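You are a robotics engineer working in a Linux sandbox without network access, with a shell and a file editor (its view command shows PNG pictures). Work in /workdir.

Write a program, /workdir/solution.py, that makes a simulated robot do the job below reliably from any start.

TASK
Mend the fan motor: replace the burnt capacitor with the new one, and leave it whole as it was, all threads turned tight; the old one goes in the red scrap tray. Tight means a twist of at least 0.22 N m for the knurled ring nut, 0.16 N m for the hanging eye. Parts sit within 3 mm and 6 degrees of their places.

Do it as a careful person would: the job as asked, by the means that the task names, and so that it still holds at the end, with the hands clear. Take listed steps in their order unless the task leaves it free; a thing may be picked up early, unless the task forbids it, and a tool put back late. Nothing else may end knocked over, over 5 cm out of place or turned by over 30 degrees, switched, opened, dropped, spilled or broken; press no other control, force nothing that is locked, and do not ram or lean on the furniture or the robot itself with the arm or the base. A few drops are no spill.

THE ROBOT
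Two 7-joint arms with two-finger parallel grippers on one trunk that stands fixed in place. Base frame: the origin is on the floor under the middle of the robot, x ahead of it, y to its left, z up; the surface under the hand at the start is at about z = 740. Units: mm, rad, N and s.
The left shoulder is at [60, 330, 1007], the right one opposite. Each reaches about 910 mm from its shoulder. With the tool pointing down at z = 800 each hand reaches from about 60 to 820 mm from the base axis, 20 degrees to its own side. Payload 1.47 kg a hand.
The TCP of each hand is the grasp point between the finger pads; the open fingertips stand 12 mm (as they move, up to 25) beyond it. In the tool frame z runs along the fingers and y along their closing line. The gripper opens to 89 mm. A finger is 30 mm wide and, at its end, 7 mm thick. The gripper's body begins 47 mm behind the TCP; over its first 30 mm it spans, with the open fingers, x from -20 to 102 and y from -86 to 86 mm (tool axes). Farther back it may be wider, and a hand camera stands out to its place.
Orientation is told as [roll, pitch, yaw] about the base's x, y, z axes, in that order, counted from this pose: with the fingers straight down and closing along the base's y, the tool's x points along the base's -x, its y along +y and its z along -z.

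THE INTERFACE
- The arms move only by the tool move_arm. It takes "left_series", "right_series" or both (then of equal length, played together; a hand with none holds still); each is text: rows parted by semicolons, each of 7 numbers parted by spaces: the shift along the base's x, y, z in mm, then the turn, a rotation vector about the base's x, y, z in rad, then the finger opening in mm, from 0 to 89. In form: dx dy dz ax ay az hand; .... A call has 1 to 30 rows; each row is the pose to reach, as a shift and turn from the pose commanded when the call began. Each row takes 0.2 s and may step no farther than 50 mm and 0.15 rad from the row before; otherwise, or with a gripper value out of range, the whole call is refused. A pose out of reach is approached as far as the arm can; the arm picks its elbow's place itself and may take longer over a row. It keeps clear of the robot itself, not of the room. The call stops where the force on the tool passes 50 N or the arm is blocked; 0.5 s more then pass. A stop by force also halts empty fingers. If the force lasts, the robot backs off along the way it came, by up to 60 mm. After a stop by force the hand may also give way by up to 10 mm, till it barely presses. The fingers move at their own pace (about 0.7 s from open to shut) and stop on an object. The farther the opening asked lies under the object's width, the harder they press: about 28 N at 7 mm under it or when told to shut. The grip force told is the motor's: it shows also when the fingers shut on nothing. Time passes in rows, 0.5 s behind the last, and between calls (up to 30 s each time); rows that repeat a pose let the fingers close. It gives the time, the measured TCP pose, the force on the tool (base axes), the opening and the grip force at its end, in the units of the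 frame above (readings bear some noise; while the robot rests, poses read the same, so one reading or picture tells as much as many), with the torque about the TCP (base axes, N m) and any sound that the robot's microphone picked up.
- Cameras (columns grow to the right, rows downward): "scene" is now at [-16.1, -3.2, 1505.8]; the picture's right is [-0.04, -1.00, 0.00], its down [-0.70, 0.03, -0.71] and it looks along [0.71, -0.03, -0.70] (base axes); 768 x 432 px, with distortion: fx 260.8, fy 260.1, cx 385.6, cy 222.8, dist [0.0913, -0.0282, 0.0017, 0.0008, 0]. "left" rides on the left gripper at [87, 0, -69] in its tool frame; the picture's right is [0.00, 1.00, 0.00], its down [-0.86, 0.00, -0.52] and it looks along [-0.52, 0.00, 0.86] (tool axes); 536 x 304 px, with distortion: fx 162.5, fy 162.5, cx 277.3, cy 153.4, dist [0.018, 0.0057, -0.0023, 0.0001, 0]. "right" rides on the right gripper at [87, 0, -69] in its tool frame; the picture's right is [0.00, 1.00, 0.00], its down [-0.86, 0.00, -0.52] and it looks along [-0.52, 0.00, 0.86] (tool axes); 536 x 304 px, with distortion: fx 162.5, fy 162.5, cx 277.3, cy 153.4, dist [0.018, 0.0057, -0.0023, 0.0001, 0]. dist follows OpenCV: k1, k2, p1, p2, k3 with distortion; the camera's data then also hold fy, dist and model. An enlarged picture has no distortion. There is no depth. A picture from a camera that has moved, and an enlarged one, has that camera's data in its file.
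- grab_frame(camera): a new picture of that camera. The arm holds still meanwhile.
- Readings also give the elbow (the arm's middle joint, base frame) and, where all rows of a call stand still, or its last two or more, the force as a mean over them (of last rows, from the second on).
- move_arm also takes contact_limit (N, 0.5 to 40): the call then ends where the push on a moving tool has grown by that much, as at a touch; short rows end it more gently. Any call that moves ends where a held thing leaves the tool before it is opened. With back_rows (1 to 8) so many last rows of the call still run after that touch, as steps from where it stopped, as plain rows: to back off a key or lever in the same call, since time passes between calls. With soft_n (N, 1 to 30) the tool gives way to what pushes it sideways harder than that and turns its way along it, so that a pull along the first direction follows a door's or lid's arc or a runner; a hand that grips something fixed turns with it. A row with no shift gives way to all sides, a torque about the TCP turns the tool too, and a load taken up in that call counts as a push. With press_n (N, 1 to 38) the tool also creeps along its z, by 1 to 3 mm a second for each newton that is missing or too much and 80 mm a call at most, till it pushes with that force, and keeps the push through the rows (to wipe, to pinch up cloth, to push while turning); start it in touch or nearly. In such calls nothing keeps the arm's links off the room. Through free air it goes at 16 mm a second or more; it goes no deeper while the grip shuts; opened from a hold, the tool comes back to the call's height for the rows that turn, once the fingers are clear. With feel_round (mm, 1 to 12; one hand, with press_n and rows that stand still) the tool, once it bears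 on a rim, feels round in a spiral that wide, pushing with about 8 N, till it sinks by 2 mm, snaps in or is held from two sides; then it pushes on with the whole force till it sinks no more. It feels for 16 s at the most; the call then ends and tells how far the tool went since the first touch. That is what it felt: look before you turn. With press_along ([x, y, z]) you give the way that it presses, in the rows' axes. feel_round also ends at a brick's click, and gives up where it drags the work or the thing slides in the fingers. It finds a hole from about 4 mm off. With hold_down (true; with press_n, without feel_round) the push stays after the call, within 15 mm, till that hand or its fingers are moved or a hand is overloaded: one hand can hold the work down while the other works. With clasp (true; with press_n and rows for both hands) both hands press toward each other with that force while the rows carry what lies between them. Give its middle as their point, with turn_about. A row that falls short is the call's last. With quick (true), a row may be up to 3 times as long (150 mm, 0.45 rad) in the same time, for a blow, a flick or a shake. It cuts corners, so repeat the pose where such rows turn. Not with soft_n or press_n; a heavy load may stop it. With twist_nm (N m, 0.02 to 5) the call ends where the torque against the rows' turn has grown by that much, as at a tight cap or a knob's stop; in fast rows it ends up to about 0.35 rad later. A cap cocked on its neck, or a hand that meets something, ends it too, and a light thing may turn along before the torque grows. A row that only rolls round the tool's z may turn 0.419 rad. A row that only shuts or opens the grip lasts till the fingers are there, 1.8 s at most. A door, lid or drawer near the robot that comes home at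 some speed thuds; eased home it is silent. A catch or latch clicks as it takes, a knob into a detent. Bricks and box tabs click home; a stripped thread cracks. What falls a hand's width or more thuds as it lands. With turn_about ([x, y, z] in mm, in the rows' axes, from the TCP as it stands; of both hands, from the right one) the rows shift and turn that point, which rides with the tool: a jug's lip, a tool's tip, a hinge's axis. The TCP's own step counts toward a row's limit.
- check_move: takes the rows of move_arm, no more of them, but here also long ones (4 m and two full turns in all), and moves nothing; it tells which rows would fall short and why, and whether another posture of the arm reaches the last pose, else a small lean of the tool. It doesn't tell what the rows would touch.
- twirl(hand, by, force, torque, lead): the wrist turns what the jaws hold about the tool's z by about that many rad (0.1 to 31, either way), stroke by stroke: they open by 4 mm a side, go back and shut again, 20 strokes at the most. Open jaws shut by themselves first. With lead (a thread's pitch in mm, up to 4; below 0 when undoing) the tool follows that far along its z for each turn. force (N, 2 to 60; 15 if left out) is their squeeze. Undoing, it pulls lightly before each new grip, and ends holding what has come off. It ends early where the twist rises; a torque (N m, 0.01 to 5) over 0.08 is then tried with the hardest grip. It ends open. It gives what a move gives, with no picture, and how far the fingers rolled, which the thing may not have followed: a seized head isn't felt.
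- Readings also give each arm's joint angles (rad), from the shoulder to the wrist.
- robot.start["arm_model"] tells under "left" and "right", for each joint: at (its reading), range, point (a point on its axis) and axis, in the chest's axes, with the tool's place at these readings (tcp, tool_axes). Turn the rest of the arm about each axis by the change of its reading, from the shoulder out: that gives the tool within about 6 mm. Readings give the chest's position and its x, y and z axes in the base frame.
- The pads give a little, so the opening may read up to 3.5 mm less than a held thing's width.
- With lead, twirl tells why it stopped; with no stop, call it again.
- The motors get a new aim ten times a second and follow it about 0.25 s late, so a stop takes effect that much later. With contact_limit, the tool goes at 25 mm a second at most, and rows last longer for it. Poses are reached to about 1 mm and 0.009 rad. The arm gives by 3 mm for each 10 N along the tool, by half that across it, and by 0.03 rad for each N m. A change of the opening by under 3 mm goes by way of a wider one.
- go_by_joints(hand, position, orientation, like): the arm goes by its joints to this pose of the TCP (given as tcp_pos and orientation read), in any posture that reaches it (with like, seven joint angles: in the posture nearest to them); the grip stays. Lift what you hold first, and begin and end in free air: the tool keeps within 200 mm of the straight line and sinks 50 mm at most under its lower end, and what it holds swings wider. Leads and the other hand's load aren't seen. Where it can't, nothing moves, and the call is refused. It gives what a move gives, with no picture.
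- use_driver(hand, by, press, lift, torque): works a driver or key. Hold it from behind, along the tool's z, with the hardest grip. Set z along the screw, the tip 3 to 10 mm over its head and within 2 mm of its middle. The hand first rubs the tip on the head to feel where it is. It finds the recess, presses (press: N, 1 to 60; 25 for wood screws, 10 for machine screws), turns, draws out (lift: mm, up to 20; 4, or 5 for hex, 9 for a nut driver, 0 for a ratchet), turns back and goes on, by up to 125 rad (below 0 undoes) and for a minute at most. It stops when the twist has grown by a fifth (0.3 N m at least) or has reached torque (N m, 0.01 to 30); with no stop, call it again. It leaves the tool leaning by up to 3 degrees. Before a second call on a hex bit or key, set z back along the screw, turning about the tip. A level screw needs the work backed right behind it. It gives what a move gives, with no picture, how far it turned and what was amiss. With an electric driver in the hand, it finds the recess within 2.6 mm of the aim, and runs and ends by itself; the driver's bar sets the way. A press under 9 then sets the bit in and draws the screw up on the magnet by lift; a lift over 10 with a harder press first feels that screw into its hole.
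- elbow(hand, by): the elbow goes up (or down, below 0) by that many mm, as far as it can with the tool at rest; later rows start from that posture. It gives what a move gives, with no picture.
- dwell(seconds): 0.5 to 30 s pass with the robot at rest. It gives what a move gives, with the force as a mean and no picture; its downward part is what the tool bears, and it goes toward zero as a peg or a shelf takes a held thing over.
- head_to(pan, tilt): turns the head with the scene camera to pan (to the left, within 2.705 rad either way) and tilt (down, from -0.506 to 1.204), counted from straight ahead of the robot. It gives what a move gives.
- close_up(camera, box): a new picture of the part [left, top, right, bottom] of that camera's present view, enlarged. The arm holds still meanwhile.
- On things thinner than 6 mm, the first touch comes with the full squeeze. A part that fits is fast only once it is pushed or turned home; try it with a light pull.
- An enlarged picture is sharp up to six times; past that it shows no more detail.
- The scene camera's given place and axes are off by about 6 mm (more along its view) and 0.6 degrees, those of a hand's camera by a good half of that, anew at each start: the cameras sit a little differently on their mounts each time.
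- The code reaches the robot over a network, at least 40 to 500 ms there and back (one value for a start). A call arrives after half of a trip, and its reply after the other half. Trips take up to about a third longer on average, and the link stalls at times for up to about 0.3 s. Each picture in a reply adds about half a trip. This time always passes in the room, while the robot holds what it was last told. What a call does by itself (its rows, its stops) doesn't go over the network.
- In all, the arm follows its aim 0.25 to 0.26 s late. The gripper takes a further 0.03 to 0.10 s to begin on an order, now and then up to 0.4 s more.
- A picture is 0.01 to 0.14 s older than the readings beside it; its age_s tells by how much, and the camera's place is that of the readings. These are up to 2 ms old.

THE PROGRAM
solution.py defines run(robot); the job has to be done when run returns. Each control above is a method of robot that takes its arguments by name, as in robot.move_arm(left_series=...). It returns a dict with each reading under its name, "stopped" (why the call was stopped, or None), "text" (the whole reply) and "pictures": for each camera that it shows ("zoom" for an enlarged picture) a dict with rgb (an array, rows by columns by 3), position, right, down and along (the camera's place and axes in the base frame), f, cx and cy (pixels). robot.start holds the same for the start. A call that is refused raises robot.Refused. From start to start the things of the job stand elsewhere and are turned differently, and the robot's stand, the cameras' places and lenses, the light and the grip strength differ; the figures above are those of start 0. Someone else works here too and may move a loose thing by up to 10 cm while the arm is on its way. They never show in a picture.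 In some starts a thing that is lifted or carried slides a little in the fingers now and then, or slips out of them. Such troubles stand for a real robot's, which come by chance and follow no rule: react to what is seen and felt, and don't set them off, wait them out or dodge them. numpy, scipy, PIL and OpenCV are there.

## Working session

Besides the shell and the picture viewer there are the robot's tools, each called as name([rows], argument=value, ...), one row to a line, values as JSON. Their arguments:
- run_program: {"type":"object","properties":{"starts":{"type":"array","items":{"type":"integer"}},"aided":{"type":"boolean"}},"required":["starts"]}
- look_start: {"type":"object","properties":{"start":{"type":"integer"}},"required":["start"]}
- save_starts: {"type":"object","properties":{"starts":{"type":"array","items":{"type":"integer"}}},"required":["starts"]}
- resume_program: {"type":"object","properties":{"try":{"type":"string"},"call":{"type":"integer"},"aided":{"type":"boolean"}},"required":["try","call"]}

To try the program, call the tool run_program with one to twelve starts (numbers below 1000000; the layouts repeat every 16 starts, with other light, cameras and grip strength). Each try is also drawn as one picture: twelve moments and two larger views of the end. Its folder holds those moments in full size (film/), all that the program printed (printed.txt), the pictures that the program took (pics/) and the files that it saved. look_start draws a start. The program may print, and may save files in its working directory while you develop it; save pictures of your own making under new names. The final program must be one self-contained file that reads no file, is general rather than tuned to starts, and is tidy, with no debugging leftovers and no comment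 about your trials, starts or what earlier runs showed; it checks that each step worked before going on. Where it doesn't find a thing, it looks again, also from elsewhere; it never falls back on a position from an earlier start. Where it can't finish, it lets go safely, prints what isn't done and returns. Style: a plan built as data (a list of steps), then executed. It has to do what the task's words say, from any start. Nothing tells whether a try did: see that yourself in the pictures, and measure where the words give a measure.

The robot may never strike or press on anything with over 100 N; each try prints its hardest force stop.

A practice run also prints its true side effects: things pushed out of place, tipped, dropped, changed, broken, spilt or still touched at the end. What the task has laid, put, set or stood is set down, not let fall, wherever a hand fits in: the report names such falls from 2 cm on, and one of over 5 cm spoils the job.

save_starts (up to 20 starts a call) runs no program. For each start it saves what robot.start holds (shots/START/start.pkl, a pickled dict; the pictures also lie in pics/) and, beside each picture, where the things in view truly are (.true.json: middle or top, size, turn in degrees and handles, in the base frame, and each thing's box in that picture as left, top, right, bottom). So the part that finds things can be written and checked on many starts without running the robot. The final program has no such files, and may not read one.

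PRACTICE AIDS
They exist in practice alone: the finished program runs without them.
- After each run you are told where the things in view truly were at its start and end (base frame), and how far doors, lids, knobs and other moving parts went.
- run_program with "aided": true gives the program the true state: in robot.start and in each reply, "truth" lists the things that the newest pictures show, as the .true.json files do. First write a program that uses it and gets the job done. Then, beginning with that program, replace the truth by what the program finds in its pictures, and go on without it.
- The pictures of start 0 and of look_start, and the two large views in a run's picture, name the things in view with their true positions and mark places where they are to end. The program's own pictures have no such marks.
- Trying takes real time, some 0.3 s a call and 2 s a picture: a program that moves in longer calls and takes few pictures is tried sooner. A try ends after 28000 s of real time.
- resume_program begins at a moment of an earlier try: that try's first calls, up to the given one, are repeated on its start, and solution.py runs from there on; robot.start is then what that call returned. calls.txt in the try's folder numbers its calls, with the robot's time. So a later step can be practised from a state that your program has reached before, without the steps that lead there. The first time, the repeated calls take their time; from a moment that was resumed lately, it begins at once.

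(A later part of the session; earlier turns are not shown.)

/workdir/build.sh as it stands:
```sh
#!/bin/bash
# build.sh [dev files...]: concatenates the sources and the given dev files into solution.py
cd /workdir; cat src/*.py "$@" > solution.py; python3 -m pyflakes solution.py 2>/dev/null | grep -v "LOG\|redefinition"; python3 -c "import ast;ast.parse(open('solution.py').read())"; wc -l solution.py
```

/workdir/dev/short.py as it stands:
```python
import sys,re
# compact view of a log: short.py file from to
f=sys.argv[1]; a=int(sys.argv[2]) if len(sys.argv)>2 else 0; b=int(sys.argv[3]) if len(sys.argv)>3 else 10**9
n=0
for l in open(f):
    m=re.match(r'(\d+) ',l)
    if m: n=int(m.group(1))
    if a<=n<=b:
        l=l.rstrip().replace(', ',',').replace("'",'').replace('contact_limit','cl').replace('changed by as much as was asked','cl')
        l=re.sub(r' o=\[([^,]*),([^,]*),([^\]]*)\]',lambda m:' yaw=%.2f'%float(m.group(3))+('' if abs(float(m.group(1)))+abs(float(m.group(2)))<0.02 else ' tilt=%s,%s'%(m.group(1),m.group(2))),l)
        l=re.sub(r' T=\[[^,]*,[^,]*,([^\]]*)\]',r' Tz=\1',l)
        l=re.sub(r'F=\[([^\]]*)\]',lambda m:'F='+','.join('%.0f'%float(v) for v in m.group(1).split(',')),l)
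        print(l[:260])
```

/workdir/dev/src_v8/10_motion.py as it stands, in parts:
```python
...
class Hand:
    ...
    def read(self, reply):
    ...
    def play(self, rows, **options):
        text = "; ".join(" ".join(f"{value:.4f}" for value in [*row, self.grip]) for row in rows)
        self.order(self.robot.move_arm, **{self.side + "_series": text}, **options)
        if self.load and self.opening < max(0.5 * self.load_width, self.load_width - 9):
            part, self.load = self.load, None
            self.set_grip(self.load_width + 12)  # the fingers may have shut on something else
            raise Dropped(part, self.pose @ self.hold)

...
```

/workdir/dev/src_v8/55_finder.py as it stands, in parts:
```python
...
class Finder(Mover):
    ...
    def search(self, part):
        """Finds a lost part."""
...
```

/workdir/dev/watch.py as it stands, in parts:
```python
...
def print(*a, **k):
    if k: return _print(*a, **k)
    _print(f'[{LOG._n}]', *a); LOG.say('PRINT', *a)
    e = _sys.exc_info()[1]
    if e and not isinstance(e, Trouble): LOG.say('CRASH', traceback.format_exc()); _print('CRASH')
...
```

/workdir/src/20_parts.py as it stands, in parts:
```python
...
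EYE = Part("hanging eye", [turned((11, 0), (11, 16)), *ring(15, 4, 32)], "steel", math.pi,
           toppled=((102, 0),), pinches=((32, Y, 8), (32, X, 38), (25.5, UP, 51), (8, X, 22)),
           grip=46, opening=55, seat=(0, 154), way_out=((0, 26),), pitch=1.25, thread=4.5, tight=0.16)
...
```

run_program(starts=[124,125,126,127,128,129,130,131,132,133,134,135])

```text
start 124: the program ran to its end; ended at 849 s after 526 calls; force stops 0; side effects: none; picture: runs/062_start124/film.png
truly, at the start (base frame, mm): canopy middle [700.0, 150.0, 840.0], turned -90.0 degrees; new capacitor middle [720.0, -40.0, 754.0], turned 134.0 degrees; knurled ring nut middle [700.0, 150.0, 884.0], turned -90.0 degrees; hanging eye middle [700.0, 150.0, 920.0], turned -90.0 degrees; fan scrap tray top [730.0, -210.0, 744.0], turned -90.0 degrees
truly, at the end (base frame, mm): canopy middle [701.0, 150.0, 840.0], turned -90.0 degrees; new capacitor middle [669.0, 150.0, 820.0], turned -91.0 degrees; knurled ring nut middle [700.0, 150.0, 884.0], turned -166.0 degrees; hanging eye middle [700.0, 150.0, 920.0], turned 94.0 degrees; burnt capacitor middle [745.0, -212.0, 758.0], turned -89.0 degrees; fan scrap tray top [730.0, -210.0, 744.0], turned -90.0 degrees
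The fan motor is mended.

start 125: the program ran to its end; ended at 1011 s after 505 calls; force stops 0; side effects: none; picture: runs/062_start125/film.png
truly, at the start (base frame, mm): canopy middle [650.0, 100.0, 840.0], turned -90.0 degrees; new capacitor middle [486.0, -32.0, 754.0], turned -58.0 degrees; knurled ring nut middle [650.0, 100.0, 884.0], turned -90.0 degrees; hanging eye middle [650.0, 100.0, 920.0], turned -90.0 degrees; fan scrap tray top [680.0, -260.0, 744.0], turned -90.0 degrees
truly, at the end (base frame, mm): canopy middle [651.0, 100.0, 840.0], turned -90.0 degrees; new capacitor middle [619.0, 100.0, 820.0], turned -90.0 degrees; knurled ring nut middle [650.0, 100.0, 884.0], turned -167.0 degrees; hanging eye middle [650.0, 100.0, 920.0], turned 91.0 degrees; burnt capacitor middle [678.0, -256.0, 758.0], turned -90.0 degrees; fan scrap tray top [680.0, -260.0, 744.0], turned -90.0 degrees
The fan motor is mended.

start 126: the program ran to its end; ended at 845 s after 527 calls; force stops 0; side effects: none; picture: runs/062_start126/film.png
truly, at the start (base frame, mm): canopy middle [650.0, 200.0, 840.0], turned -90.0 degrees; new capacitor middle [749.0, 51.0, 754.0], turned -28.0 degrees; knurled ring nut middle [650.0, 200.0, 884.0], turned -90.0 degrees; hanging eye middle [650.0, 200.0, 920.0], turned -90.0 degrees; fan scrap tray top [680.0, -160.0, 744.0], turned -90.0 degrees
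truly, at the end (base frame, mm): canopy middle [651.0, 199.0, 840.0], turned -90.0 degrees; new capacitor middle [619.0, 200.0, 820.0], turned -90.0 degrees; knurled ring nut middle [650.0, 200.0, 884.0], turned -150.0 degrees; hanging eye middle [650.0, 200.0, 920.0], turned 92.0 degrees; burnt capacitor middle [686.0, -160.0, 758.0], turned -89.0 degrees; fan scrap tray top [680.0, -160.0, 744.0], turned -90.0 degrees
The fan motor is mended.

start 127: the program ran to its end; ended at 942 s after 498 calls; force stops 0; side effects: none; picture: runs/062_start127/film.png
truly, at the start (base frame, mm): canopy middle [650.0, 150.0, 840.0], turned -90.0 degrees; new capacitor middle [711.0, -26.0, 754.0], turned -177.0 degrees; knurled ring nut middle [650.0, 150.0, 884.0], turned -90.0 degrees; hanging eye middle [650.0, 150.0, 920.0], turned -90.0 degrees; fan scrap tray top [611.0, -168.0, 744.0], turned -179.0 degrees
truly, at the end (base frame, mm): canopy middle [650.0, 149.0, 840.0], turned -90.0 degrees; new capacitor middle [619.0, 150.0, 820.0], turned -90.0 degrees; knurled ring nut middle [650.0, 150.0, 884.0], turned -166.0 degrees; hanging eye middle [650.0, 150.0, 920.0], turned 92.0 degrees; burnt capacitor middle [604.0, -173.0, 758.0], turned -179.0 degrees; fan scrap tray top [611.0, -168.0, 744.0], turned -179.0 degrees
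The fan motor is mended.

start 128: the program ran to its end; ended at 1191 s after 623 calls; force stops 0; side effects: none; picture: runs/062_start128/film.png
truly, at the start (base frame, mm): canopy middle [700.0, 150.0, 840.0], turned -90.0 degrees; new capacitor middle [556.0, 76.0, 754.0], turned -96.0 degrees; knurled ring nut middle [700.0, 150.0, 884.0], turned -90.0 degrees; hanging eye middle [700.0, 150.0, 920.0], turned -90.0 degrees; fan scrap tray top [730.0, -210.0, 744.0], turned -90.0 degrees
truly, at the end (base frame, mm): canopy middle [701.0, 151.0, 840.0], turned -85.0 degrees; new capacitor middle [669.0, 150.0, 820.0], turned -90.0 degrees; knurled ring nut middle [700.0, 150.0, 884.0], turned 162.0 degrees; hanging eye middle [700.0, 150.0, 920.0], turned 95.0 degrees; burnt capacitor middle [742.0, -216.0, 758.0], turned -90.0 degrees; fan scrap tray top [730.0, -210.0, 744.0], turned -90.0 degrees
Trouble: the ring nut slipped out of the fingers.
Trouble: the ring nut did not go home.
The fan motor is mended.

start 129: the program ran to its end; ended at 845 s after 514 calls; force stops 0; side effects: none; picture: runs/062_start129/film.png
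truly, at the start (base frame, mm): canopy middle [600.0, 150.0, 840.0], turned -90.0 degrees; new capacitor middle [496.0, -126.0, 754.0], turned -133.0 degrees; knurled ring nut middle [600.0, 150.0, 884.0], turned -90.0 degrees; hanging eye middle [600.0, 150.0, 920.0], turned -90.0 degrees; fan scrap tray top [642.0, -92.0, 744.0], turned 92.0 degrees
truly, at the end (base frame, mm): canopy middle [600.0, 150.0, 840.0], turned -90.0 degrees; new capacitor middle [569.0, 150.0, 820.0], turned -90.0 degrees; knurled ring nut middle [600.0, 150.0, 884.0], turned -167.0 degrees; hanging eye middle [600.0, 150.0, 920.0], turned 91.0 degrees; burnt capacitor middle [643.0, -89.0, 758.0], turned -87.0 degrees; fan scrap tray top [642.0, -92.0, 744.0], turned 92.0 degrees
The fan motor is mended.

start 130: the program ran to its end; ended at 982 s after 502 calls; force stops 0; side effects: none; picture: runs/062_start130/film.png
truly, at the start (base frame, mm): canopy middle [600.0, 50.0, 840.0], turned -90.0 degrees; new capacitor middle [685.0, -113.0, 754.0], turned -58.0 degrees; knurled ring nut middle [600.0, 50.0, 884.0], turned -90.0 degrees; hanging eye middle [600.0, 50.0, 920.0], turned -90.0 degrees; fan scrap tray top [501.0, -200.0, 744.0], turned 177.0 degrees
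truly, at the end (base frame, mm): canopy middle [601.0, 49.0, 840.0], turned -90.0 degrees; new capacitor middle [569.0, 50.0, 820.0], turned -90.0 degrees; knurled ring nut middle [600.0, 50.0, 884.0], turned -166.0 degrees; hanging eye middle [600.0, 50.0, 920.0], turned 94.0 degrees; burnt capacitor middle [504.0, -196.0, 758.0], turned -2.0 degrees; fan scrap tray top [501.0, -200.0, 744.0], turned 177.0 degrees
The fan motor is mended.

start 131: the program ran to its end; ended at 946 s after 515 calls; force stops 0; side effects: none; picture: runs/062_start131/film.png
truly, at the start (base frame, mm): canopy middle [700.0, 100.0, 840.0], turned -90.0 degrees; new capacitor middle [590.0, -130.0, 754.0], turned -142.0 degrees; knurled ring nut middle [700.0, 100.0, 884.0], turned -90.0 degrees; hanging eye middle [700.0, 100.0, 920.0], turned -90.0 degrees; fan scrap tray top [730.0, -260.0, 744.0], turned -90.0 degrees
truly, at the end (base frame, mm): canopy middle [701.0, 100.0, 840.0], turned -84.0 degrees; new capacitor middle [669.0, 100.0, 820.0], turned -90.0 degrees; knurled ring nut middle [700.0, 100.0, 884.0], turned -167.0 degrees; hanging eye middle [700.0, 100.0, 920.0], turned 91.0 degrees; burnt capacitor middle [743.0, -266.0, 758.0], turned -89.0 degrees; fan scrap tray top [730.0, -260.0, 744.0], turned -90.0 degrees
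Trouble: the fingers missed the canopy.
The fan motor is mended.

start 132: the program ran to its end; ended at 872 s after 492 calls; force stops 0; side effects: none; picture: runs/062_start132/film.png
truly, at the start (base frame, mm): canopy middle [600.0, 250.0, 840.0], turned -90.0 degrees; new capacitor middle [600.0, 50.0, 754.0], turned 164.0 degrees; knurled ring nut middle [600.0, 250.0, 884.0], turned -90.0 degrees; hanging eye middle [600.0, 250.0, 920.0], turned -90.0 degrees; fan scrap tray top [560.0, -54.0, 744.0], turned -180.0 degrees; red scrap tray middle [560.0, -54.0, 755.0], turned -180.0 degrees
truly, at the end (base frame, mm): canopy middle [601.0, 249.0, 840.0], turned -90.0 degrees; new capacitor middle [569.0, 250.0, 820.0], turned -90.0 degrees; knurled ring nut middle [600.0, 250.0, 884.0], turned 149.0 degrees; hanging eye middle [600.0, 250.0, 920.0], turned 93.0 degrees; burnt capacitor middle [561.0, -52.0, 758.0], turned 0.0 degrees; fan scrap tray top [560.0, -54.0, 744.0], turned -180.0 degrees
The fan motor is mended.

start 133: the program ran to its end; ended at 859 s after 494 calls; force stops 0; side effects: none; picture: runs/062_start133/film.png
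truly, at the start (base frame, mm): canopy middle [600.0, 200.0, 840.0], turned -90.0 degrees; new capacitor middle [480.0, 43.0, 754.0], turned 42.0 degrees; knurled ring nut middle [600.0, 200.0, 884.0], turned -90.0 degrees; hanging eye middle [600.0, 200.0, 920.0], turned -90.0 degrees; fan scrap tray top [630.0, -160.0, 744.0], turned -90.0 degrees
truly, at the end (base frame, mm): canopy middle [600.0, 200.0, 840.0], turned -90.0 degrees; new capacitor middle [569.0, 200.0, 820.0], turned -91.0 degrees; knurled ring nut middle [600.0, 200.0, 884.0], turned -167.0 degrees; hanging eye middle [600.0, 200.0, 920.0], turned 88.0 degrees; burnt capacitor middle [644.0, -160.0, 758.0], turned -90.0 degrees; fan scrap tray top [630.0, -160.0, 744.0], turned -90.0 degrees
The fan motor is mended.

start 134: the program ran to its end; ended at 906 s after 537 calls; force stops 1, the hardest at 50 N; side effects: none; picture: runs/062_start134/film.png
truly, at the start (base frame, mm): canopy middle [650.0, 250.0, 840.0], turned -90.0 degrees; new capacitor middle [451.0, 196.0, 754.0], turned -114.0 degrees; knurled ring nut middle [650.0, 250.0, 884.0], turned -90.0 degrees; hanging eye middle [650.0, 250.0, 920.0], turned -90.0 degrees; fan scrap tray top [654.0, 11.0, 744.0], turned -126.0 degrees
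truly, at the end (base frame, mm): canopy middle [650.0, 249.0, 840.0], turned -90.0 degrees; new capacitor middle [619.0, 250.0, 820.0], turned -90.0 degrees; knurled ring nut middle [650.0, 250.0, 884.0], turned -167.0 degrees; hanging eye middle [650.0, 250.0, 920.0], turned 94.0 degrees; burnt capacitor middle [652.0, 13.0, 758.0], turned 53.0 degrees; fan scrap tray top [654.0, 11.0, 744.0], turned -126.0 degrees
Trouble: the clip did not go home.
The fan motor is mended.

start 135: the program ran to its end; ended at 844 s after 507 calls; force stops 0; side effects: none; picture: runs/062_start135/film.png
truly, at the start (base frame, mm): canopy middle [600.0, 200.0, 840.0], turned -90.0 degrees; new capacitor middle [390.0, 156.0, 754.0], turned -159.0 degrees; knurled ring nut middle [600.0, 200.0, 884.0], turned -90.0 degrees; hanging eye middle [600.0, 200.0, 920.0], turned -90.0 degrees; fan scrap tray top [630.0, -160.0, 744.0], turned -90.0 degrees
truly, at the end (base frame, mm): canopy middle [601.0, 200.0, 840.0], turned -90.0 degrees; new capacitor middle [569.0, 200.0, 820.0], turned -89.0 degrees; knurled ring nut middle [600.0, 200.0, 884.0], turned -147.0 degrees; hanging eye middle [600.0, 200.0, 920.0], turned 91.0 degrees; burnt capacitor middle [639.0, -162.0, 758.0], turned -90.0 degrees; fan scrap tray top [630.0, -160.0, 744.0], turned -90.0 degrees
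Trouble: the new capacitor slipped out of the fingers.
The fan motor is mended.
```

run_program(starts=[136,137,138,139,140,141,142,143,144,145,146,147])

```text
start 136: the program ran to its end; ended at 811 s after 489 calls; force stops 0; side effects: none; picture: runs/063_start136/film.png
truly, at the start (base frame, mm): canopy middle [600.0, 150.0, 840.0], turned -90.0 degrees; new capacitor middle [675.0, -12.0, 754.0], turned -18.0 degrees; knurled ring nut middle [600.0, 150.0, 884.0], turned -90.0 degrees; hanging eye middle [600.0, 150.0, 920.0], turned -90.0 degrees; fan scrap tray top [630.0, -210.0, 744.0], turned -90.0 degrees
truly, at the end (base frame, mm): canopy middle [600.0, 149.0, 840.0], turned -90.0 degrees; new capacitor middle [569.0, 150.0, 820.0], turned -90.0 degrees; knurled ring nut middle [600.0, 150.0, 884.0], turned -167.0 degrees; hanging eye middle [600.0, 150.0, 920.0], turned 94.0 degrees; burnt capacitor middle [641.0, -211.0, 758.0], turned -90.0 degrees; fan scrap tray top [630.0, -210.0, 744.0], turned -90.0 degrees
The fan motor is mended.

start 137: the program ran to its end; ended at 879 s after 495 calls; force stops 0; side effects: none; picture: runs/063_start137/film.png
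truly, at the start (base frame, mm): canopy middle [650.0, 200.0, 840.0], turned -90.0 degrees; new capacitor middle [703.0, -18.0, 754.0], turned -9.0 degrees; knurled ring nut middle [650.0, 200.0, 884.0], turned -90.0 degrees; hanging eye middle [650.0, 200.0, 920.0], turned -90.0 degrees; fan scrap tray top [680.0, -160.0, 744.0], turned -90.0 degrees
truly, at the end (base frame, mm): canopy middle [651.0, 199.0, 840.0], turned -90.0 degrees; new capacitor middle [619.0, 200.0, 820.0], turned -90.0 degrees; knurled ring nut middle [650.0, 200.0, 884.0], turned 179.0 degrees; hanging eye middle [650.0, 200.0, 920.0], turned 97.0 degrees; burnt capacitor middle [687.0, -151.0, 758.0], turned -90.0 degrees; fan scrap tray top [680.0, -160.0, 744.0], turned -90.0 degrees
The fan motor is mended.

start 138: the program ran to its end; ended at 793 s after 501 calls; force stops 0; side effects: none; picture: runs/063_start138/film.png
truly, at the start (base frame, mm): canopy middle [700.0, 300.0, 840.0], turned -90.0 degrees; new capacitor middle [583.0, 229.0, 754.0], turned -73.0 degrees; knurled ring nut middle [700.0, 300.0, 884.0], turned -90.0 degrees; hanging eye middle [700.0, 300.0, 920.0], turned -90.0 degrees; fan scrap tray top [569.0, 72.0, 744.0], turned 140.0 degrees
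truly, at the end (base frame, mm): canopy middle [701.0, 300.0, 840.0], turned -90.0 degrees; new capacitor middle [669.0, 300.0, 820.0], turned -89.0 degrees; knurled ring nut middle [700.0, 300.0, 884.0], turned 106.0 degrees; hanging eye middle [700.0, 300.0, 920.0], turned 91.0 degrees; burnt capacitor middle [570.0, 73.0, 758.0], turned -40.0 degrees; fan scrap tray top [569.0, 72.0, 744.0], turned 140.0 degrees
Trouble: the ring nut slipped out of the fingers.
The fan motor is mended.

start 139: the program ran to its end; ended at 1118 s after 587 calls; force stops 0; side effects: none; picture: runs/063_start139/film.png
truly, at the start (base frame, mm): canopy middle [600.0, 250.0, 840.0], turned -90.0 degrees; new capacitor middle [464.0, 359.0, 754.0], turned 61.0 degrees; knurled ring nut middle [600.0, 250.0, 884.0], turned -90.0 degrees; hanging eye middle [600.0, 250.0, 920.0], turned -90.0 degrees; fan scrap tray top [630.0, -110.0, 744.0], turned -90.0 degrees
truly, at the end (base frame, mm): canopy middle [600.0, 250.0, 840.0], turned -90.0 degrees; new capacitor middle [569.0, 250.0, 820.0], turned -90.0 degrees; knurled ring nut middle [600.0, 250.0, 884.0], turned 163.0 degrees; hanging eye middle [600.0, 250.0, 920.0], turned 94.0 degrees; burnt capacitor middle [628.0, -103.0, 758.0], turned -90.0 degrees; fan scrap tray top [630.0, -110.0, 744.0], turned -90.0 degrees
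Trouble: the new capacitor slipped out of the fingers.
Trouble: the hanging eye slipped out of the fingers.
The fan motor is mended.

start 140: the program ran to its end; ended at 877 s after 504 calls; force stops 0; side effects: none; picture: runs/063_start140/film.png
truly, at the start (base frame, mm): canopy middle [700.0, 150.0, 840.0], turned -90.0 degrees; new capacitor middle [720.0, -40.0, 754.0], turned 133.0 degrees; knurled ring nut middle [700.0, 150.0, 884.0], turned -90.0 degrees; hanging eye middle [700.0, 150.0, 920.0], turned -90.0 degrees; fan scrap tray top [730.0, -210.0, 744.0], turned -90.0 degrees
truly, at the end (base frame, mm): canopy middle [701.0, 149.0, 840.0], turned -90.0 degrees; new capacitor middle [669.0, 150.0, 820.0], turned -90.0 degrees; knurled ring nut middle [700.0, 150.0, 884.0], turned 179.0 degrees; hanging eye middle [700.0, 150.0, 920.0], turned 90.0 degrees; burnt capacitor middle [745.0, -212.0, 758.0], turned -89.0 degrees; fan scrap tray top [730.0, -210.0, 744.0], turned -90.0 degrees
Trouble: the new capacitor slipped out of the fingers.
The fan motor is mended.

start 141: the program ran to its end; ended at 865 s after 510 calls; force stops 0; side effects: none; picture: runs/063_start141/film.png
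truly, at the start (base frame, mm): canopy middle [650.0, 100.0, 840.0], turned -90.0 degrees; new capacitor middle [486.0, -32.0, 754.0], turned -58.0 degrees; knurled ring nut middle [650.0, 100.0, 884.0], turned -90.0 degrees; hanging eye middle [650.0, 100.0, 920.0], turned -90.0 degrees; fan scrap tray top [680.0, -260.0, 744.0], turned -90.0 degrees
truly, at the end (base frame, mm): canopy middle [651.0, 101.0, 840.0], turned -90.0 degrees; new capacitor middle [619.0, 100.0, 820.0], turned -90.0 degrees; knurled ring nut middle [650.0, 100.0, 884.0], turned 179.0 degrees; hanging eye middle [650.0, 100.0, 920.0], turned 88.0 degrees; burnt capacitor middle [678.0, -255.0, 758.0], turned -89.0 degrees; fan scrap tray top [680.0, -260.0, 744.0], turned -90.0 degrees
The fan motor is mended.

start 142: the program ran to its end; ended at 904 s after 540 calls; force stops 0; side effects: none; picture: runs/063_start142/film.png
truly, at the start (base frame, mm): canopy middle [650.0, 200.0, 840.0], turned -90.0 degrees; new capacitor middle [749.0, 51.0, 754.0], turned -28.0 degrees; knurled ring nut middle [650.0, 200.0, 884.0], turned -90.0 degrees; hanging eye middle [650.0, 200.0, 920.0], turned -90.0 degrees; fan scrap tray top [680.0, -160.0, 744.0], turned -90.0 degrees
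truly, at the end (base frame, mm): canopy middle [650.0, 199.0, 840.0], turned -54.0 degrees; new capacitor middle [619.0, 200.0, 820.0], turned -90.0 degrees; knurled ring nut middle [650.0, 200.0, 884.0], turned 142.0 degrees; hanging eye middle [650.0, 200.0, 920.0], turned 91.0 degrees; burnt capacitor middle [692.0, -155.0, 758.0], turned -90.0 degrees; fan scrap tray top [680.0, -160.0, 744.0], turned -90.0 degrees
Trouble: the ring nut slipped out of the fingers.
Trouble: the canopy slipped out of the fingers.
The fan motor is mended.

start 143: the program ran to its end; ended at 905 s after 501 calls; force stops 0; side effects: none; picture: runs/063_start143/film.png
truly, at the start (base frame, mm): canopy middle [650.0, 150.0, 840.0], turned -90.0 degrees; new capacitor middle [711.0, -26.0, 754.0], turned -177.0 degrees; knurled ring nut middle [650.0, 150.0, 884.0], turned -90.0 degrees; hanging eye middle [650.0, 150.0, 920.0], turned -90.0 degrees; fan scrap tray top [611.0, -168.0, 744.0], turned -179.0 degrees
truly, at the end (base frame, mm): canopy middle [651.0, 149.0, 840.0], turned -90.0 degrees; new capacitor middle [619.0, 150.0, 820.0], turned -90.0 degrees; knurled ring nut middle [650.0, 150.0, 884.0], turned 179.0 degrees; hanging eye middle [650.0, 150.0, 920.0], turned 99.0 degrees; burnt capacitor middle [603.0, -165.0, 758.0], turned -178.0 degrees; fan scrap tray top [611.0, -168.0, 744.0], turned -179.0 degrees
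The fan motor is mended.

start 144: the program ran to its end; ended at 914 s after 496 calls; force stops 0; side effects: none; picture: runs/063_start144/film.png
truly, at the start (base frame, mm): canopy middle [700.0, 150.0, 840.0], turned -90.0 degrees; new capacitor middle [556.0, 76.0, 754.0], turned -96.0 degrees; knurled ring nut middle [700.0, 150.0, 884.0], turned -90.0 degrees; hanging eye middle [700.0, 150.0, 920.0], turned -90.0 degrees; fan scrap tray top [730.0, -210.0, 744.0], turned -90.0 degrees
truly, at the end (base frame, mm): canopy middle [701.0, 149.0, 840.0], turned -90.0 degrees; new capacitor middle [669.0, 150.0, 820.0], turned -90.0 degrees; knurled ring nut middle [700.0, 150.0, 884.0], turned -166.0 degrees; hanging eye middle [700.0, 150.0, 920.0], turned 90.0 degrees; burnt capacitor middle [745.0, -210.0, 758.0], turned -89.0 degrees; fan scrap tray top [730.0, -210.0, 744.0], turned -90.0 degrees
The fan motor is mended.

start 145: the program ran to its end; ended at 933 s after 512 calls; force stops 0; side effects: none; picture: runs/063_start145/film.png
truly, at the start (base frame, mm): canopy middle [600.0, 150.0, 840.0], turned -90.0 degrees; new capacitor middle [496.0, -126.0, 754.0], turned -133.0 degrees; knurled ring nut middle [600.0, 150.0, 884.0], turned -90.0 degrees; hanging eye middle [600.0, 150.0, 920.0], turned -90.0 degrees; fan scrap tray top [642.0, -92.0, 744.0], turned 92.0 degrees
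truly, at the end (base frame, mm): canopy middle [601.0, 150.0, 840.0], turned -90.0 degrees; new capacitor middle [569.0, 150.0, 820.0], turned -90.0 degrees; knurled ring nut middle [600.0, 150.0, 884.0], turned 5.0 degrees; hanging eye middle [600.0, 150.0, 920.0], turned 99.0 degrees; burnt capacitor middle [653.0, -96.0, 758.0], turned -86.0 degrees; fan scrap tray top [642.0, -92.0, 744.0], turned 92.0 degrees
Trouble: the ring nut slipped out of the fingers.
The fan motor is mended.

start 146: the program ran to its end; ended at 935 s after 520 calls; force stops 0; side effects: none; picture: runs/063_start146/film.png
truly, at the start (base frame, mm): canopy middle [600.0, 50.0, 840.0], turned -90.0 degrees; new capacitor middle [685.0, -113.0, 754.0], turned -58.0 degrees; knurled ring nut middle [600.0, 50.0, 884.0], turned -90.0 degrees; hanging eye middle [600.0, 50.0, 920.0], turned -90.0 degrees; fan scrap tray top [501.0, -200.0, 744.0], turned 177.0 degrees; red scrap tray middle [501.0, -200.0, 755.0], turned 177.0 degrees
truly, at the end (base frame, mm): canopy middle [601.0, 50.0, 840.0], turned -90.0 degrees; new capacitor middle [569.0, 50.0, 820.0], turned -89.0 degrees; knurled ring nut middle [600.0, 50.0, 884.0], turned 161.0 degrees; hanging eye middle [600.0, 50.0, 920.0], turned 97.0 degrees; burnt capacitor middle [501.0, -199.0, 758.0], turned -3.0 degrees; fan scrap tray top [501.0, -200.0, 744.0], turned 177.0 degrees
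The fan motor is mended.

start 147: the program ran to its end; ended at 1031 s after 500 calls; force stops 0; side effects: none; picture: runs/063_start147/film.png
truly, at the start (base frame, mm): canopy middle [700.0, 100.0, 840.0], turned -90.0 degrees; new capacitor middle [590.0, -130.0, 754.0], turned -142.0 degrees; knurled ring nut middle [700.0, 100.0, 884.0], turned -90.0 degrees; hanging eye middle [700.0, 100.0, 920.0], turned -90.0 degrees; fan scrap tray top [730.0, -260.0, 744.0], turned -90.0 degrees
truly, at the end (base frame, mm): canopy middle [700.0, 100.0, 840.0], turned -90.0 degrees; new capacitor middle [669.0, 100.0, 820.0], turned -90.0 degrees; knurled ring nut middle [700.0, 100.0, 884.0], turned 164.0 degrees; hanging eye middle [700.0, 100.0, 920.0], turned 94.0 degrees; burnt capacitor middle [744.0, -260.0, 758.0], turned -90.0 degrees; fan scrap tray top [730.0, -260.0, 744.0], turned -90.0 degrees
The fan motor is mended.
```

```bash
cd /workdir && python3 - <<'E'
import glob,re,math
import numpy as np
for f in sorted(glob.glob('/workdir/runs/0[456][0-9]_*/log.txt')):
    t=open(f).read()
    m=re.search(r'===== mount hanging eye(.*?)===== rest',t,re.S)
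    e=re.search(r'# EYE ERR \[.*?\] yaw (-?\d+)',t)
    if not m or not e: continue
    s=m.group(1)
    fit=re.findall(r'FIT hanging eye .*?ERR \[.*?\] yaw (-?\d+)',s)
    L=s.split('\n'); k=[i for i,l in enumerate(L) if 'OFFERED' in l]
    if not k: continue
    yaw=lambda l: math.degrees(float(re.search(r' o=\[[^,]*,[^,]*,([^\]]*)\]',l).group(1)))
    w=lambda a:(a+90)%180-90
    off=yaw(L[k[-1]-1]); tl=[l for l in L if '0 0 0 0 0 -0.05' in l]
    print(f[14:-8],'note err',e.group(1),'fit err',fit[-1],'offer %.1f'%w(off-90),'first %.1f'%w(yaw(tl[0])-90),'end %.1f'%w(yaw(tl[-1])-90),[float(re.search(r' T=\[[^,]*,[^,]*,([^\]]*)\]',l).group(1)) for l in tl])
E
awk '/===== mount hanging/,/===== rest/' runs/060_start1010/log.txt > /tmp/x.txt; python3 dev/short.py /tmp/x.txt | sed 's/ j=\[[^]]*\]//' | cut -c1-190 | tail -48
```

```text
040_start11 note err -0 fit err 0 offer 0.1 first 12.3 end 3.8 [0.17, 0.27, 0.24, 0.27]
040_start12 note err 0 fit err -0 offer -0.4 first 13.9 end -1.9 [0.16, 0.19, 0.22, 0.23, 0.21, 0.31, 0.71]
040_start23 note err 2 fit err -0 offer 1.6 first 12.4 end 3.8 [0.24, 0.24, 0.3, 0.26]
040_start26 note err -0 fit err 0 offer -0.7 first 10.3 end 4.7 [0.26, 0.21, 0.29]
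040_start4 note err 1 fit err -0 offer 0.3 first 13.3 end 4.8 [0.17, 0.23, 0.25, 0.3]
040_start5 note err 0 fit err 0 offer 0.7 first 12.9 end 7.2 [0.19, 0.27, 0.26]
040_start6 note err 1 fit err -0 offer 1.1 first 12.6 end 4.2 [0.18, 0.23, 0.31, 0.26]
044_start10 note err -0 fit err -1 offer -0.0 first 11.2 end 2.8 [0.19, 0.25, 0.21, 0.33]
044_start13 note err -0 fit err 0 offer -0.1 first 11.4 end 0.3 [0.17, 0.24, 0.26, 0.24, 0.28]
044_start14 note err -0 fit err 2 offer 0.2 first 12.4 end 3.9 [0.16, 0.21, 0.3, 0.3]
044_start22 note err -0 fit err 0 offer -0.6 first 12.2 end 1.0 [0.21, 0.21, 0.23, 0.3, 0.3]
044_start3 note err -0 fit err 0 offer -0.0 first 11.1 end 2.2 [0.22, 0.19, 0.3, 0.28]
044_start7 note err -0 fit err -1 offer -0.1 first 11.1 end 2.7 [0.22, 0.23, 0.29, 0.32]
044_start8 note err -0 fit err 0 offer -0.6 first 13.1 end 4.6 [0.16, 0.21, 0.27, 0.26]
044_start9 note err -0 fit err 0 offer -0.2 first 13.2 end 4.7 [0.21, 0.23, 0.3, 0.28]
046_start76 note err 0 fit err 0 offer 0.4 first 15.2 end 4.0 [0.2, 0.2, 0.22, 0.27, 0.3]
046_start79 note err -0 fit err -1 offer -0.3 first 12.0 end 6.2 [0.17, 0.27, 0.3]
046_start80 note err -1 fit err -0 offer -0.2 first 12.4 end -1.5 [0.2, 0.22, 0.17, 0.29, 0.24, 0.29]
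046_start87 note err 1 fit err 0 offer 1.0 first 11.0 end 5.4 [0.23, 0.28, 0.27]
057_start1022 note err -0 fit err 0 offer -0.4 first 10.4 end 1.8 [0.19, 0.23, 0.28, 0.3]
057_start1034 note err -0 fit err 0 offer 0.5 first 12.9 end 4.6 [0.21, 0.23, 0.25, 0.28]
057_start1054 note err 0 fit err -1 offer -0.6 first 11.6 end -2.4 [0.22, 0.22, 0.24, 0.24, 0.27, 0.49]
057_start1076 note err -0 fit err -0 offer 0.1 first 12.9 end 4.6 [0.17, 0.21, 0.28, 0.27]
057_start1089 note err -0 fit err 0 offer -0.0 first 11.9 end 0.3 [0.2, 0.2, 0.21, 0.26, 0.26]
057_start1098 note err 0 fit err 0 offer 0.5 first 13.9 end 5.2 [0.18, 0.17, 0.25, 0.25]
057_start1113 note err -0 fit err -0 offer -0.2 first 12.8 end 1.4 [0.17, 0.24, 0.24, 0.28, 0.29]
057_start1140 note err -0 fit err 0 offer -1.1 first 11.6 end 2.9 [0.21, 0.19, 0.26, 0.27]
057_start91 note err 0 fit err 1 offer 0.1 first 11.7 end 3.5 [0.2, 0.24, 0.26, 0.25]
057_start97 note err 0 fit err -1 offer 0.1 first 12.9 end 1.6 [0.22, 0.21, 0.23, 0.28, 0.27]
060_start1010 note err -0 fit err -0 offer -0.3 first 13.0 end 4.4 [0.18, 0.22, 0.27, 0.27]
060_start1026 note err -0 fit err -0 offer -0.0 first 12.5 end 3.9 [0.16, 0.21, 0.25, 0.29]
060_start1042 note err -0 fit err -1 offer -0.2 first 11.7 end -1.7 [0.2, 0.24, 0.22, 0.28, 0.24, 0.62]
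060_start114 note err 0 fit err 1 offer 0.3 first 12.5 end 3.9 [0.23, 0.22, 0.26, 0.28]
440 t=744.1 l [1: 0 0 0 0 0 0 0] p=[599.6,49.6,941.6] yaw=3.01 F=-1,1,0 Tz=0.01 op=8.4 j7=0.39
441 t=746.9 l [11: 0 0 0 0 0 -3.14 0]{press_n: 4,soft_n: 2,twist_nm: 0.1} p=[600.3,49.9,941.1] yaw=-0.12 F=3,0,3 Tz=0.03 op=8.4 j7=-2.59
442 t=748.0 l [1: 0 0 0 0 0 0 55] p=[599.5,50.3,938.4] yaw=-0.13 F=-1,0,-1 Tz=0.01 op=55.2 j7=-2.59
443 t=750.2 l [8: 0 0 0 0 0 3.14 55] p=[600.1,50.4,938.3] yaw=3.02 F=1,0,0 Tz=-0.02 op=55.2 j7=0.39
444 t=751.0 l [1: -0.137 -0.486 2.87 0.0016 -0.0002 -0.0027 55] p=[599.4,49.1,941.2] yaw=3.01 F=0,0,0 Tz=-0.01 op=55.2 j7=0.39
445 t=751.8 l [1: 0.423 0.554 0.553 0 0 -0.0011 55] p=[599.6,50.2,942.0] yaw=3.01 F=-0,-0,0 Tz=0.0 op=55.2 j7=0.38
446 t=752.9 l [1: 0 0 0 0 0 0 0] p=[599.6,49.9,942.1] yaw=3.01 F=0,-1,-1 Tz=0.01 op=8.4 j7=0.38
447 t=755.7 l [11: 0 0 0 0 0 -3.13 0]{press_n: 4,soft_n: 2,twist_nm: 0.1} p=[600.5,49.9,941.8] yaw=-0.12 F=2,-0,3 Tz=0.01 op=8.4 j7=-2.58
448 t=757.3 l [1: 0 0 0 0 0 0 55] p=[600.3,50.0,941.4] yaw=-0.12 F=-0,0,0 Tz=-0.06 op=54.7 j7=-2.59
449 t=759.6 l [8: 0 0 0 0 0 3.14 55] p=[599.7,50.1,939.1] yaw=3.02 F=0,0,-0 Tz=0.01 op=54.7 j7=0.39
450 t=760.3 l [1: 0.183 -0.246 2.23 0.001 0.0015 -0.0027 55] p=[599.2,49.9,941.6] yaw=3.02 F=-1,0,0 Tz=0.02 op=54.7 j7=0.39
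451 t=761.1 l [1: 0.583 -0.0857 0.233 0.0017 0.0006 -0.0003 55] p=[600.2,50.1,941.1] yaw=3.02 F=-1,-0,-0 Tz=-0.02 op=54.7 j7=0.39
452 t=762.3 l [1: 0 0 0 0 0 0 0] p=[600.2,49.8,941.0] yaw=3.02 F=-0,-0,-1 Tz=0.06 op=8.4 j7=0.39
453 t=765.0 l [11: 0 0 0 0 0 -3.14 0]{press_n: 4,soft_n: 2,twist_nm: 0.1} p=[599.7,50.0,940.4] yaw=-0.13 F=-1,1,2 Tz=0.03 op=8.4 j7=-2.59
454 t=766.2 l [1: 0 0 0 0 0 0 55] p=[599.6,50.3,937.8] yaw=-0.12 F=-0,-0,-0 Tz=0.01 op=55.3 j7=-2.58
455 t=768.5 l [8: 0 0 0 0 0 3.14 55] p=[599.9,49.8,937.7] yaw=3.02 F=-0,-1,-1 Tz=-0.01 op=55.3 j7=0.39
456 t=769.2 l [1: 0.0228 -0.0057 3.35 -0.0026 -0.0013 -0.0011 55] p=[599.9,50.0,941.9] yaw=3.02 F=0,-0,0 Tz=0.02 op=55.3 j7=0.38
457 t=770.6 l [1: 0 0 0 0 0 0 0] p=[600.0,50.0,942.0] yaw=3.02 F=-1,-0,0 Tz=-0.06 op=8.5 j7=0.38
458 t=773.4 l [11: 0 0 0 0 0 -3.13 0]{press_n: 4,soft_n: 2,twist_nm: 0.1} p=[600.2,50.0,941.4] yaw=-0.12 F=2,1,5 Tz=0.01 op=8.5 j7=-2.58
459 t=775.0 l [1: 0 0 0 0 0 0 55] p=[599.9,49.8,941.0] yaw=-0.12 F=-0,-0,0 Tz=0.01 op=54.4 j7=-2.59
460 t=777.3 l [8: 0 0 0 0 0 3.14 55] p=[599.0,50.3,939.2] yaw=3.02 F=0,-0,1 Tz=0.01 op=54.4 j7=0.39
461 t=778.0 l [1: 0.743 -0.406 2.15 0.0058 0.0009 -0.0051 55] p=[600.3,49.9,941.0] yaw=3.02 F=-1,0,1 Tz=-0.01 op=54.4 j7=0.39
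462 t=778.8 l [1: -0.297 -0.0857 0.713 -0.0024 0.0003 -0.0043 55] p=[600.3,49.9,941.1] yaw=3.01 F=-1,0,-1 Tz=-0.01 op=54.4 j7=0.38
463 t=780.0 l [1: 0 0 0 0 0 0 0] p=[600.2,49.9,942.0] yaw=3.01 F=0,2,1 Tz=-0.01 op=8.3 j7=0.39
464 t=782.8 l [11: 0 0 0 0 0 -3.14 0]{press_n: 4,soft_n: 2,twist_nm: 0.1} p=[599.7,49.8,941.4] yaw=-0.12 F=0,0,3 Tz=0.04 op=8.3 j7=-2.59
465 t=783.9 l [1: 0 0 0 0 0 0 55] p=[600.0,50.2,939.2] yaw=-0.12 F=1,0,0 Tz=0.05 op=55.2 j7=-2.59
466 t=786.1 l [8: 0 0 0 0 0 3.14 55] p=[599.2,50.9,938.3] yaw=3.02 F=0,0,-1 Tz=0.0 op=55.2 j7=0.39
467 t=786.9 l [1: 0.583 -0.886 2.87 0.0003 0.0024 -0.0035 55] p=[600.2,49.6,941.3] yaw=3.02 F=0,-0,0 Tz=-0.01 op=55.2 j7=0.39
468 t=788.2 l [1: 0 0 0 0 0 0 0] p=[600.2,49.9,941.5] yaw=3.02 F=-0,0,0 Tz=0.01 op=8.4 j7=0.39
469 t=789.9 l [11: 0 0 0 0 0 -3.14 0]{press_n: 4,soft_n: 2,twist_nm: 0.1} p=[600.1,49.7,941.3] yaw=1.82 F=0,0,-0 Tz=-0.08 op=8.4 j7=-0.74 STOP row 6 the torque grew by the amount asked; the 
470 t=791.1 l [1: 0 0 0 0 0 0 55] p=[600.0,49.5,941.2] yaw=1.82 F=-0,-0,0 Tz=0.0 op=54.3 j7=-0.74
471 t=792.5 l [4: -0.0715 0.293 50.5 -0.0039 -0.001 -0 55] p=[600.1,49.9,991.7] yaw=1.82 F=1,0,-0 Tz=0.02 op=54.3 j7=-0.75
472 t=793.6 l [1: 0 0 0 0 0 0 0] p=[600.2,50.0,991.7] yaw=1.82 F=-0,-1,1 Tz=0.03 op=0.0 j7=-0.75
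473 t=796.6 l [13: -0 -0 -31 0 0 0 0]{cl: 4.0} p=[600.4,49.7,969.5] yaw=1.82 F=-0,1,1 Tz=-0.02 op=0.0 j7=-0.75 STOP row 12 cl; the
474 t=798.4 l [6: 0 0 0 0 0 0 0]{press_n: 4.0} p=[600.4,49.7,969.4] yaw=1.82 F=-2,2,5 Tz=-0.02 op=0.0 j7=-0.75
475 t=799.4 l [2: 0 0 20 0 0 0 0] p=[599.3,49.6,987.9] yaw=1.82 F=0,-1,0 Tz=0.01 op=0.0 j7=-0.75
   # TOP hanging eye -0.3 snapped False
476 t=800.6 l [1: 0.628 0.193 2.79 -0.0044 0.0009 0.0151 55] p=[600.3,49.6,990.6] yaw=1.84 F=0,1,0 Tz=0.0 op=55.2 j7=-0.74
477 t=801.4 l [1: -0.371 0.193 -2.11 0.0054 -0.0006 -0.0009 55]{cl: 8} p=[600.2,50.3,987.9] yaw=1.84 F=1,0,0 Tz=-0.02 op=55.2 j7=-0.74
478 t=804.0 l [10: -0.272 -0.507 -46.5 -0.0044 0.0009 -0.0009 55]{cl: 8} p=[600.3,49.7,941.4] yaw=1.84 F=-1,-0,-0 Tz=-0.01 op=55.2 j7=-0.74
479 t=805.1 l [1: 0 0 0 0 0 0 0] p=[600.1,49.7,941.3] yaw=1.84 F=0,-1,-0 Tz=0.03 op=8.4 j7=-0.73
480 t=806.5 l [4: 0 0 0 0 0 -0.05 0] p=[600.1,49.7,941.2] yaw=1.80 F=-0,-1,0 Tz=0.18 op=8.4 j7=-0.78
481 t=807.9 l [4: 0 0 0 0 0 -0.05 0] p=[600.1,49.7,941.2] yaw=1.75 F=-1,-1,-1 Tz=0.22 op=8.4 j7=-0.83
482 t=809.3 l [4: 0 0 0 0 0 -0.05 0] p=[600.1,49.7,941.2] yaw=1.70 F=-1,-0,-0 Tz=0.27 op=8.4 j7=-0.87
483 t=810.6 l [4: 0 0 0 0 0 -0.05 0] p=[600.0,49.7,941.2] yaw=1.65 F=-0,-0,-1 Tz=0.27 op=8.4 j7=-0.92
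484 t=811.8 l [1: 0 0 0 0 0 0 55] p=[600.0,49.6,941.2] yaw=1.64 F=-0,0,1 Tz=-0.01 op=54.5 j7=-0.92
485 t=813.0 l [3: 0 0 25 0 0 0 55] p=[599.6,50.0,967.0] yaw=1.64 F=-0,0,-0 Tz=-0.01 op=54.5 j7=-0.93
   # ===== rest
```

```bash
cd /workdir && awk '$1>=235 && $1<=345' runs/062_start134/calls.txt | tr '\n' ';' | sed 's/move_arm/m/g'; python3 - <<'E'
from PIL import Image, ImageDraw
import glob
W,H=400,227
fs=sorted(glob.glob('runs/062_start134/pics/*_zoom.png'))[-16:-4]
M=Image.new('RGB',(W*4,H*3))
for i,f in enumerate(fs):
    im=Image.open(f).convert('RGB').resize((W,H)); ImageDraw.Draw(im).text((3,3),f[-12:-9],fill=(255,255,0)); M.paste(im,(i%4*W,i//4*H))
M.save('dev/check134.png')
E
```

```text
235 398.2 s m;236 401.3 s m;237 401.4 s close_up;238 404.4 s m;239 404.6 s close_up;240 406.5 s m;241 408.7 s m;242 409.5 s m;243 410.5 s m;244 411.7 s m;245 416.3 s m;246 419.9 s m;247 424.5 s m;248 426.3 s m;249 427.1 s m;250 428.0 s m;251 429.6 s m;252 432.2 s m;253 433.7 s m;254 435.0 s m;255 435.8 s m;256 437.0 s m;257 439.4 s m;258 441.2 s m;259 442.2 s m;260 443.3 s m;261 444.4 s m;262 448.0 s m;263 448.1 s close_up;264 451.2 s m;265 451.3 s close_up;266 454.2 s m;267 456.5 s m;268 457.3 s m;269 458.2 s m;270 459.0 s m;271 460.7 s m;272 461.9 s m;273 466.6 s m;274 468.6 s m;275 469.6 s m;276 472.8 s m;277 474.4 s m;278 477.0 s m;279 480.1 s m;280 481.6 s m;281 482.8 s m;282 484.0 s m;283 486.4 s m;284 488.2 s m;285 489.2 s m;286 490.2 s m;287 493.3 s m;288 493.4 s close_up;289 496.6 s m;290 496.7 s close_up;291 500.7 s m;292 501.5 s m;293 503.7 s m;294 504.5 s m;295 505.3 s m;296 506.9 s m;297 508.7 s m;298 510.1 s m;299 510.9 s m;300 511.9 s m;301 513.7 s m;302 517.0 s m;303 518.0 s m;304 519.2 s m;305 522.2 s m;306 522.3 s close_up;307 525.4 s m;308 525.5 s close_up;309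 528.4 s m;310 530.6 s m;311 531.4 s m;312 532.2 s m;313 534.0 s m;314 535.1 s m;315 539.8 s m;316 541.9 s m;317 542.9 s m;318 545.9 s m;319 546.7 s m;320 547.5 s m;321 548.3 s m;322 549.1 s m;323 551.3 s m;324 553.9 s m;325 555.3 s m;326 556.5 s m;327 557.3 s m;328 558.5 s m;329 560.9 s m;330 562.7 s m;331 563.7 s m;332 564.9 s m;333 569.7 s m;334 573.5 s m;335 573.6 s close_up;336 576.7 s m;337 576.8 s close_up;338 579.6 s m;339 581.8 s m;340 582.6 s m;341 583.4 s m;342 584.2 s m;343 586.0 s m;344 587.2 s m;345 589.0 s m;
```

View /workdir/dev/check134.png

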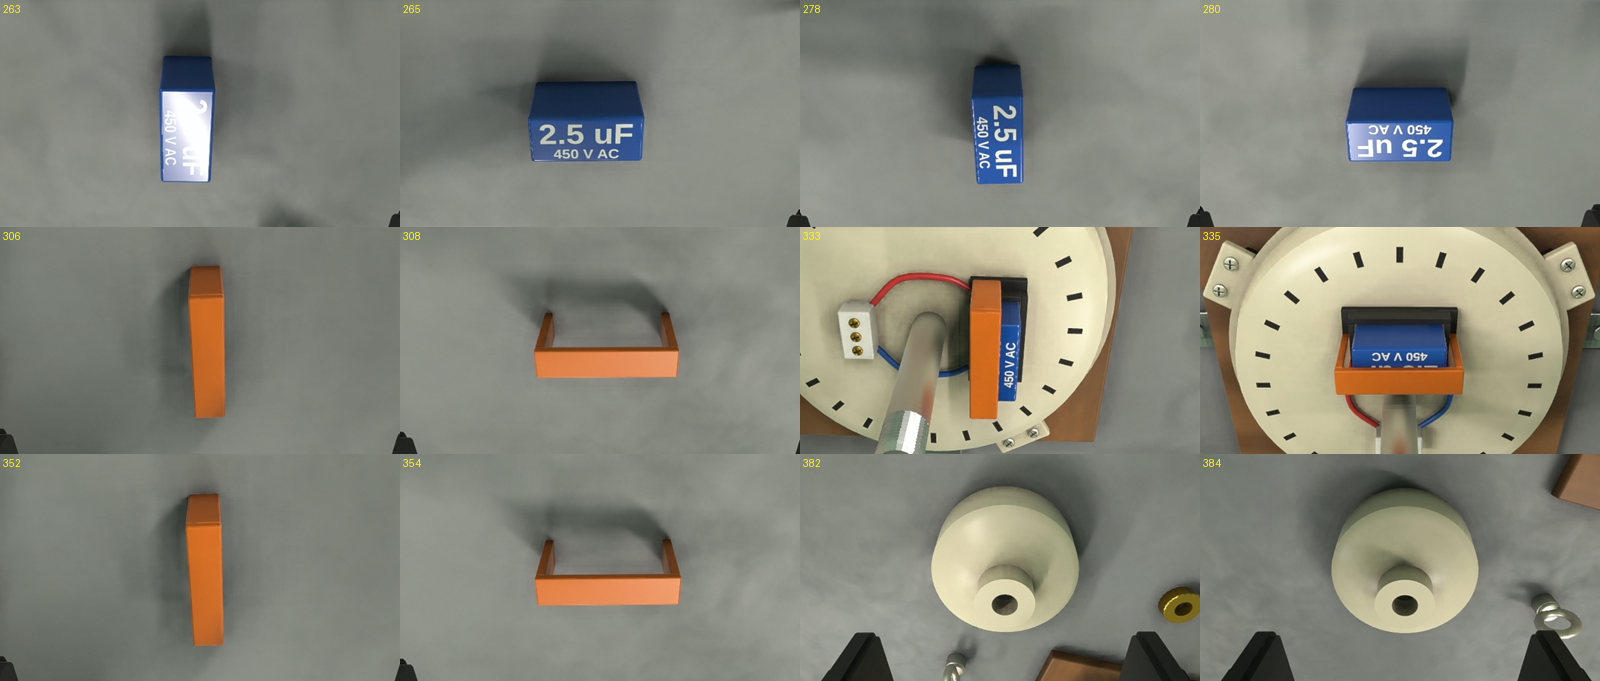

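```bash
cd /workdir && cat > dev/r_d.py <<'E'

def run(robot):
    r = robot.start
    print(r['left_tcp_pos'], r['left_orientation'], r['left_wrist_force'], r['left_ft_torque'], r['left_opening'], r['stopped'],
          [l[:200] for l in r['text'].split('\n') if not l.startswith(('left', 'right', 'chest', 'head', 'time', 'stop'))])
    print([(x['name'], x['centre'], x.get('tilt'), x.get('yaw')) for x in robot.grab_frame(camera='left').get('truth', []) if 'clip' in x['name']])
E
./build.sh dev/r_d.py; awk '/===== mount clip/,/===== mount canopy/' runs/060_start1010/log.txt > /tmp/x.txt; python3 dev/short.py /tmp/x.txt | sed 's/ j=\[[^]]*\]//' | cut -c1-190 | tail -16
```

```text
1718 solution.py
286 t=489.6 l [1: -0.157 0.47 -0.241 0.0016 0.004 0.0002 0] p=[568.1,50.1,854.2] yaw=-0.00 F=-1,-0,0 Tz=-0.01 op=52.1 j7=-2.15
287 t=490.4 l [1: 0.323 -0.0099 -0.0011 0.0016 -0.0032 0.0002 0] p=[569.1,50.1,854.8] yaw=-0.00 F=0,0,-1 Tz=0.01 op=52.1 j7=-2.15
288 t=491.2 l [1: -0.477 -0.0099 -0.481 0.0016 -0.0032 0.0002 0] p=[567.8,49.9,853.4] yaw=-0.00 F=0,-0,-0 Tz=-0.05 op=52.1 j7=-2.14
289 t=491.9 l [1: 0.563 0.15 0.639 -0.0056 0.004 0.001 0] p=[568.3,50.3,854.4] yaw=-0.00 F=0,0,-0 Tz=-0.01 op=52.1 j7=-2.15
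290 t=494.1 l [7: -0 -0 -16 0 0 0 0]{cl: 4.0} p=[568.5,49.9,842.1] yaw=-0.00 F=-2,-1,-2 Tz=-0.01 op=52.1 j7=-2.14 STOP row 7 cl; the c [heard: snap]
291 t=496.6 l [10: 0 0 0 0 0 0 0]{press_n: 18.0,soft_n: 3} p=[568.2,49.9,842.0] yaw=0.00 F=-1,0,18 Tz=-0.01 op=52.1 j7=-2.13
   # OFFERED clip [-0.2,-0.3,-0.2]
292 t=498.0 l [1: 0 0 0 0 0 0 66] p=[568.3,50.0,842.0] yaw=0.00 F=1,0,-0 Tz=0.01 op=65.9 j7=-2.14
293 t=499.2 l [3: 0.629 -0.0522 36.4 0.009 0.005 -0 66] p=[565.5,52.8,866.9] yaw=0.00 tilt=0.009,0.012 F=0,-1,1 Tz=-0.03 op=65.9 j7=-2.16
294 t=500.0 l [1: 3.43 -2.85 11.5 -0.009 -0.012 0 66] p=[569.3,49.9,877.9] yaw=0.00 F=1,0,-1 Tz=0.0 op=65.9 j7=-2.17
295 t=501.2 l [1: 0 0 0 0 0 0 8] p=[569.6,49.7,878.9] yaw=0.00 F=-0,1,-1 Tz=-0.03 op=8.3 j7=-2.17
296 t=503.6 l [10: -0 -0 -24 0 0 0 8]{cl: 4.0} p=[569.1,49.9,862.6] yaw=0.00 F=-0,-0,2 Tz=-0.02 op=8.3 j7=-2.16 STOP row 9 cl; the c
297 t=505.3 l [6: 0 0 0 0 0 0 8]{press_n: 18.0} p=[570.2,48.5,861.5] yaw=0.00 F=-2,3,15 Tz=0.02 op=8.3 j7=-2.16
298 t=506.3 l [2: 0 0 20 0 0 0 8] p=[569.3,49.9,871.6] yaw=0.00 F=0,0,-1 Tz=-0.01 op=7.8 j7=-2.17
   # TOP clip -1.9 snapped True
   # ===== mount canopy
```

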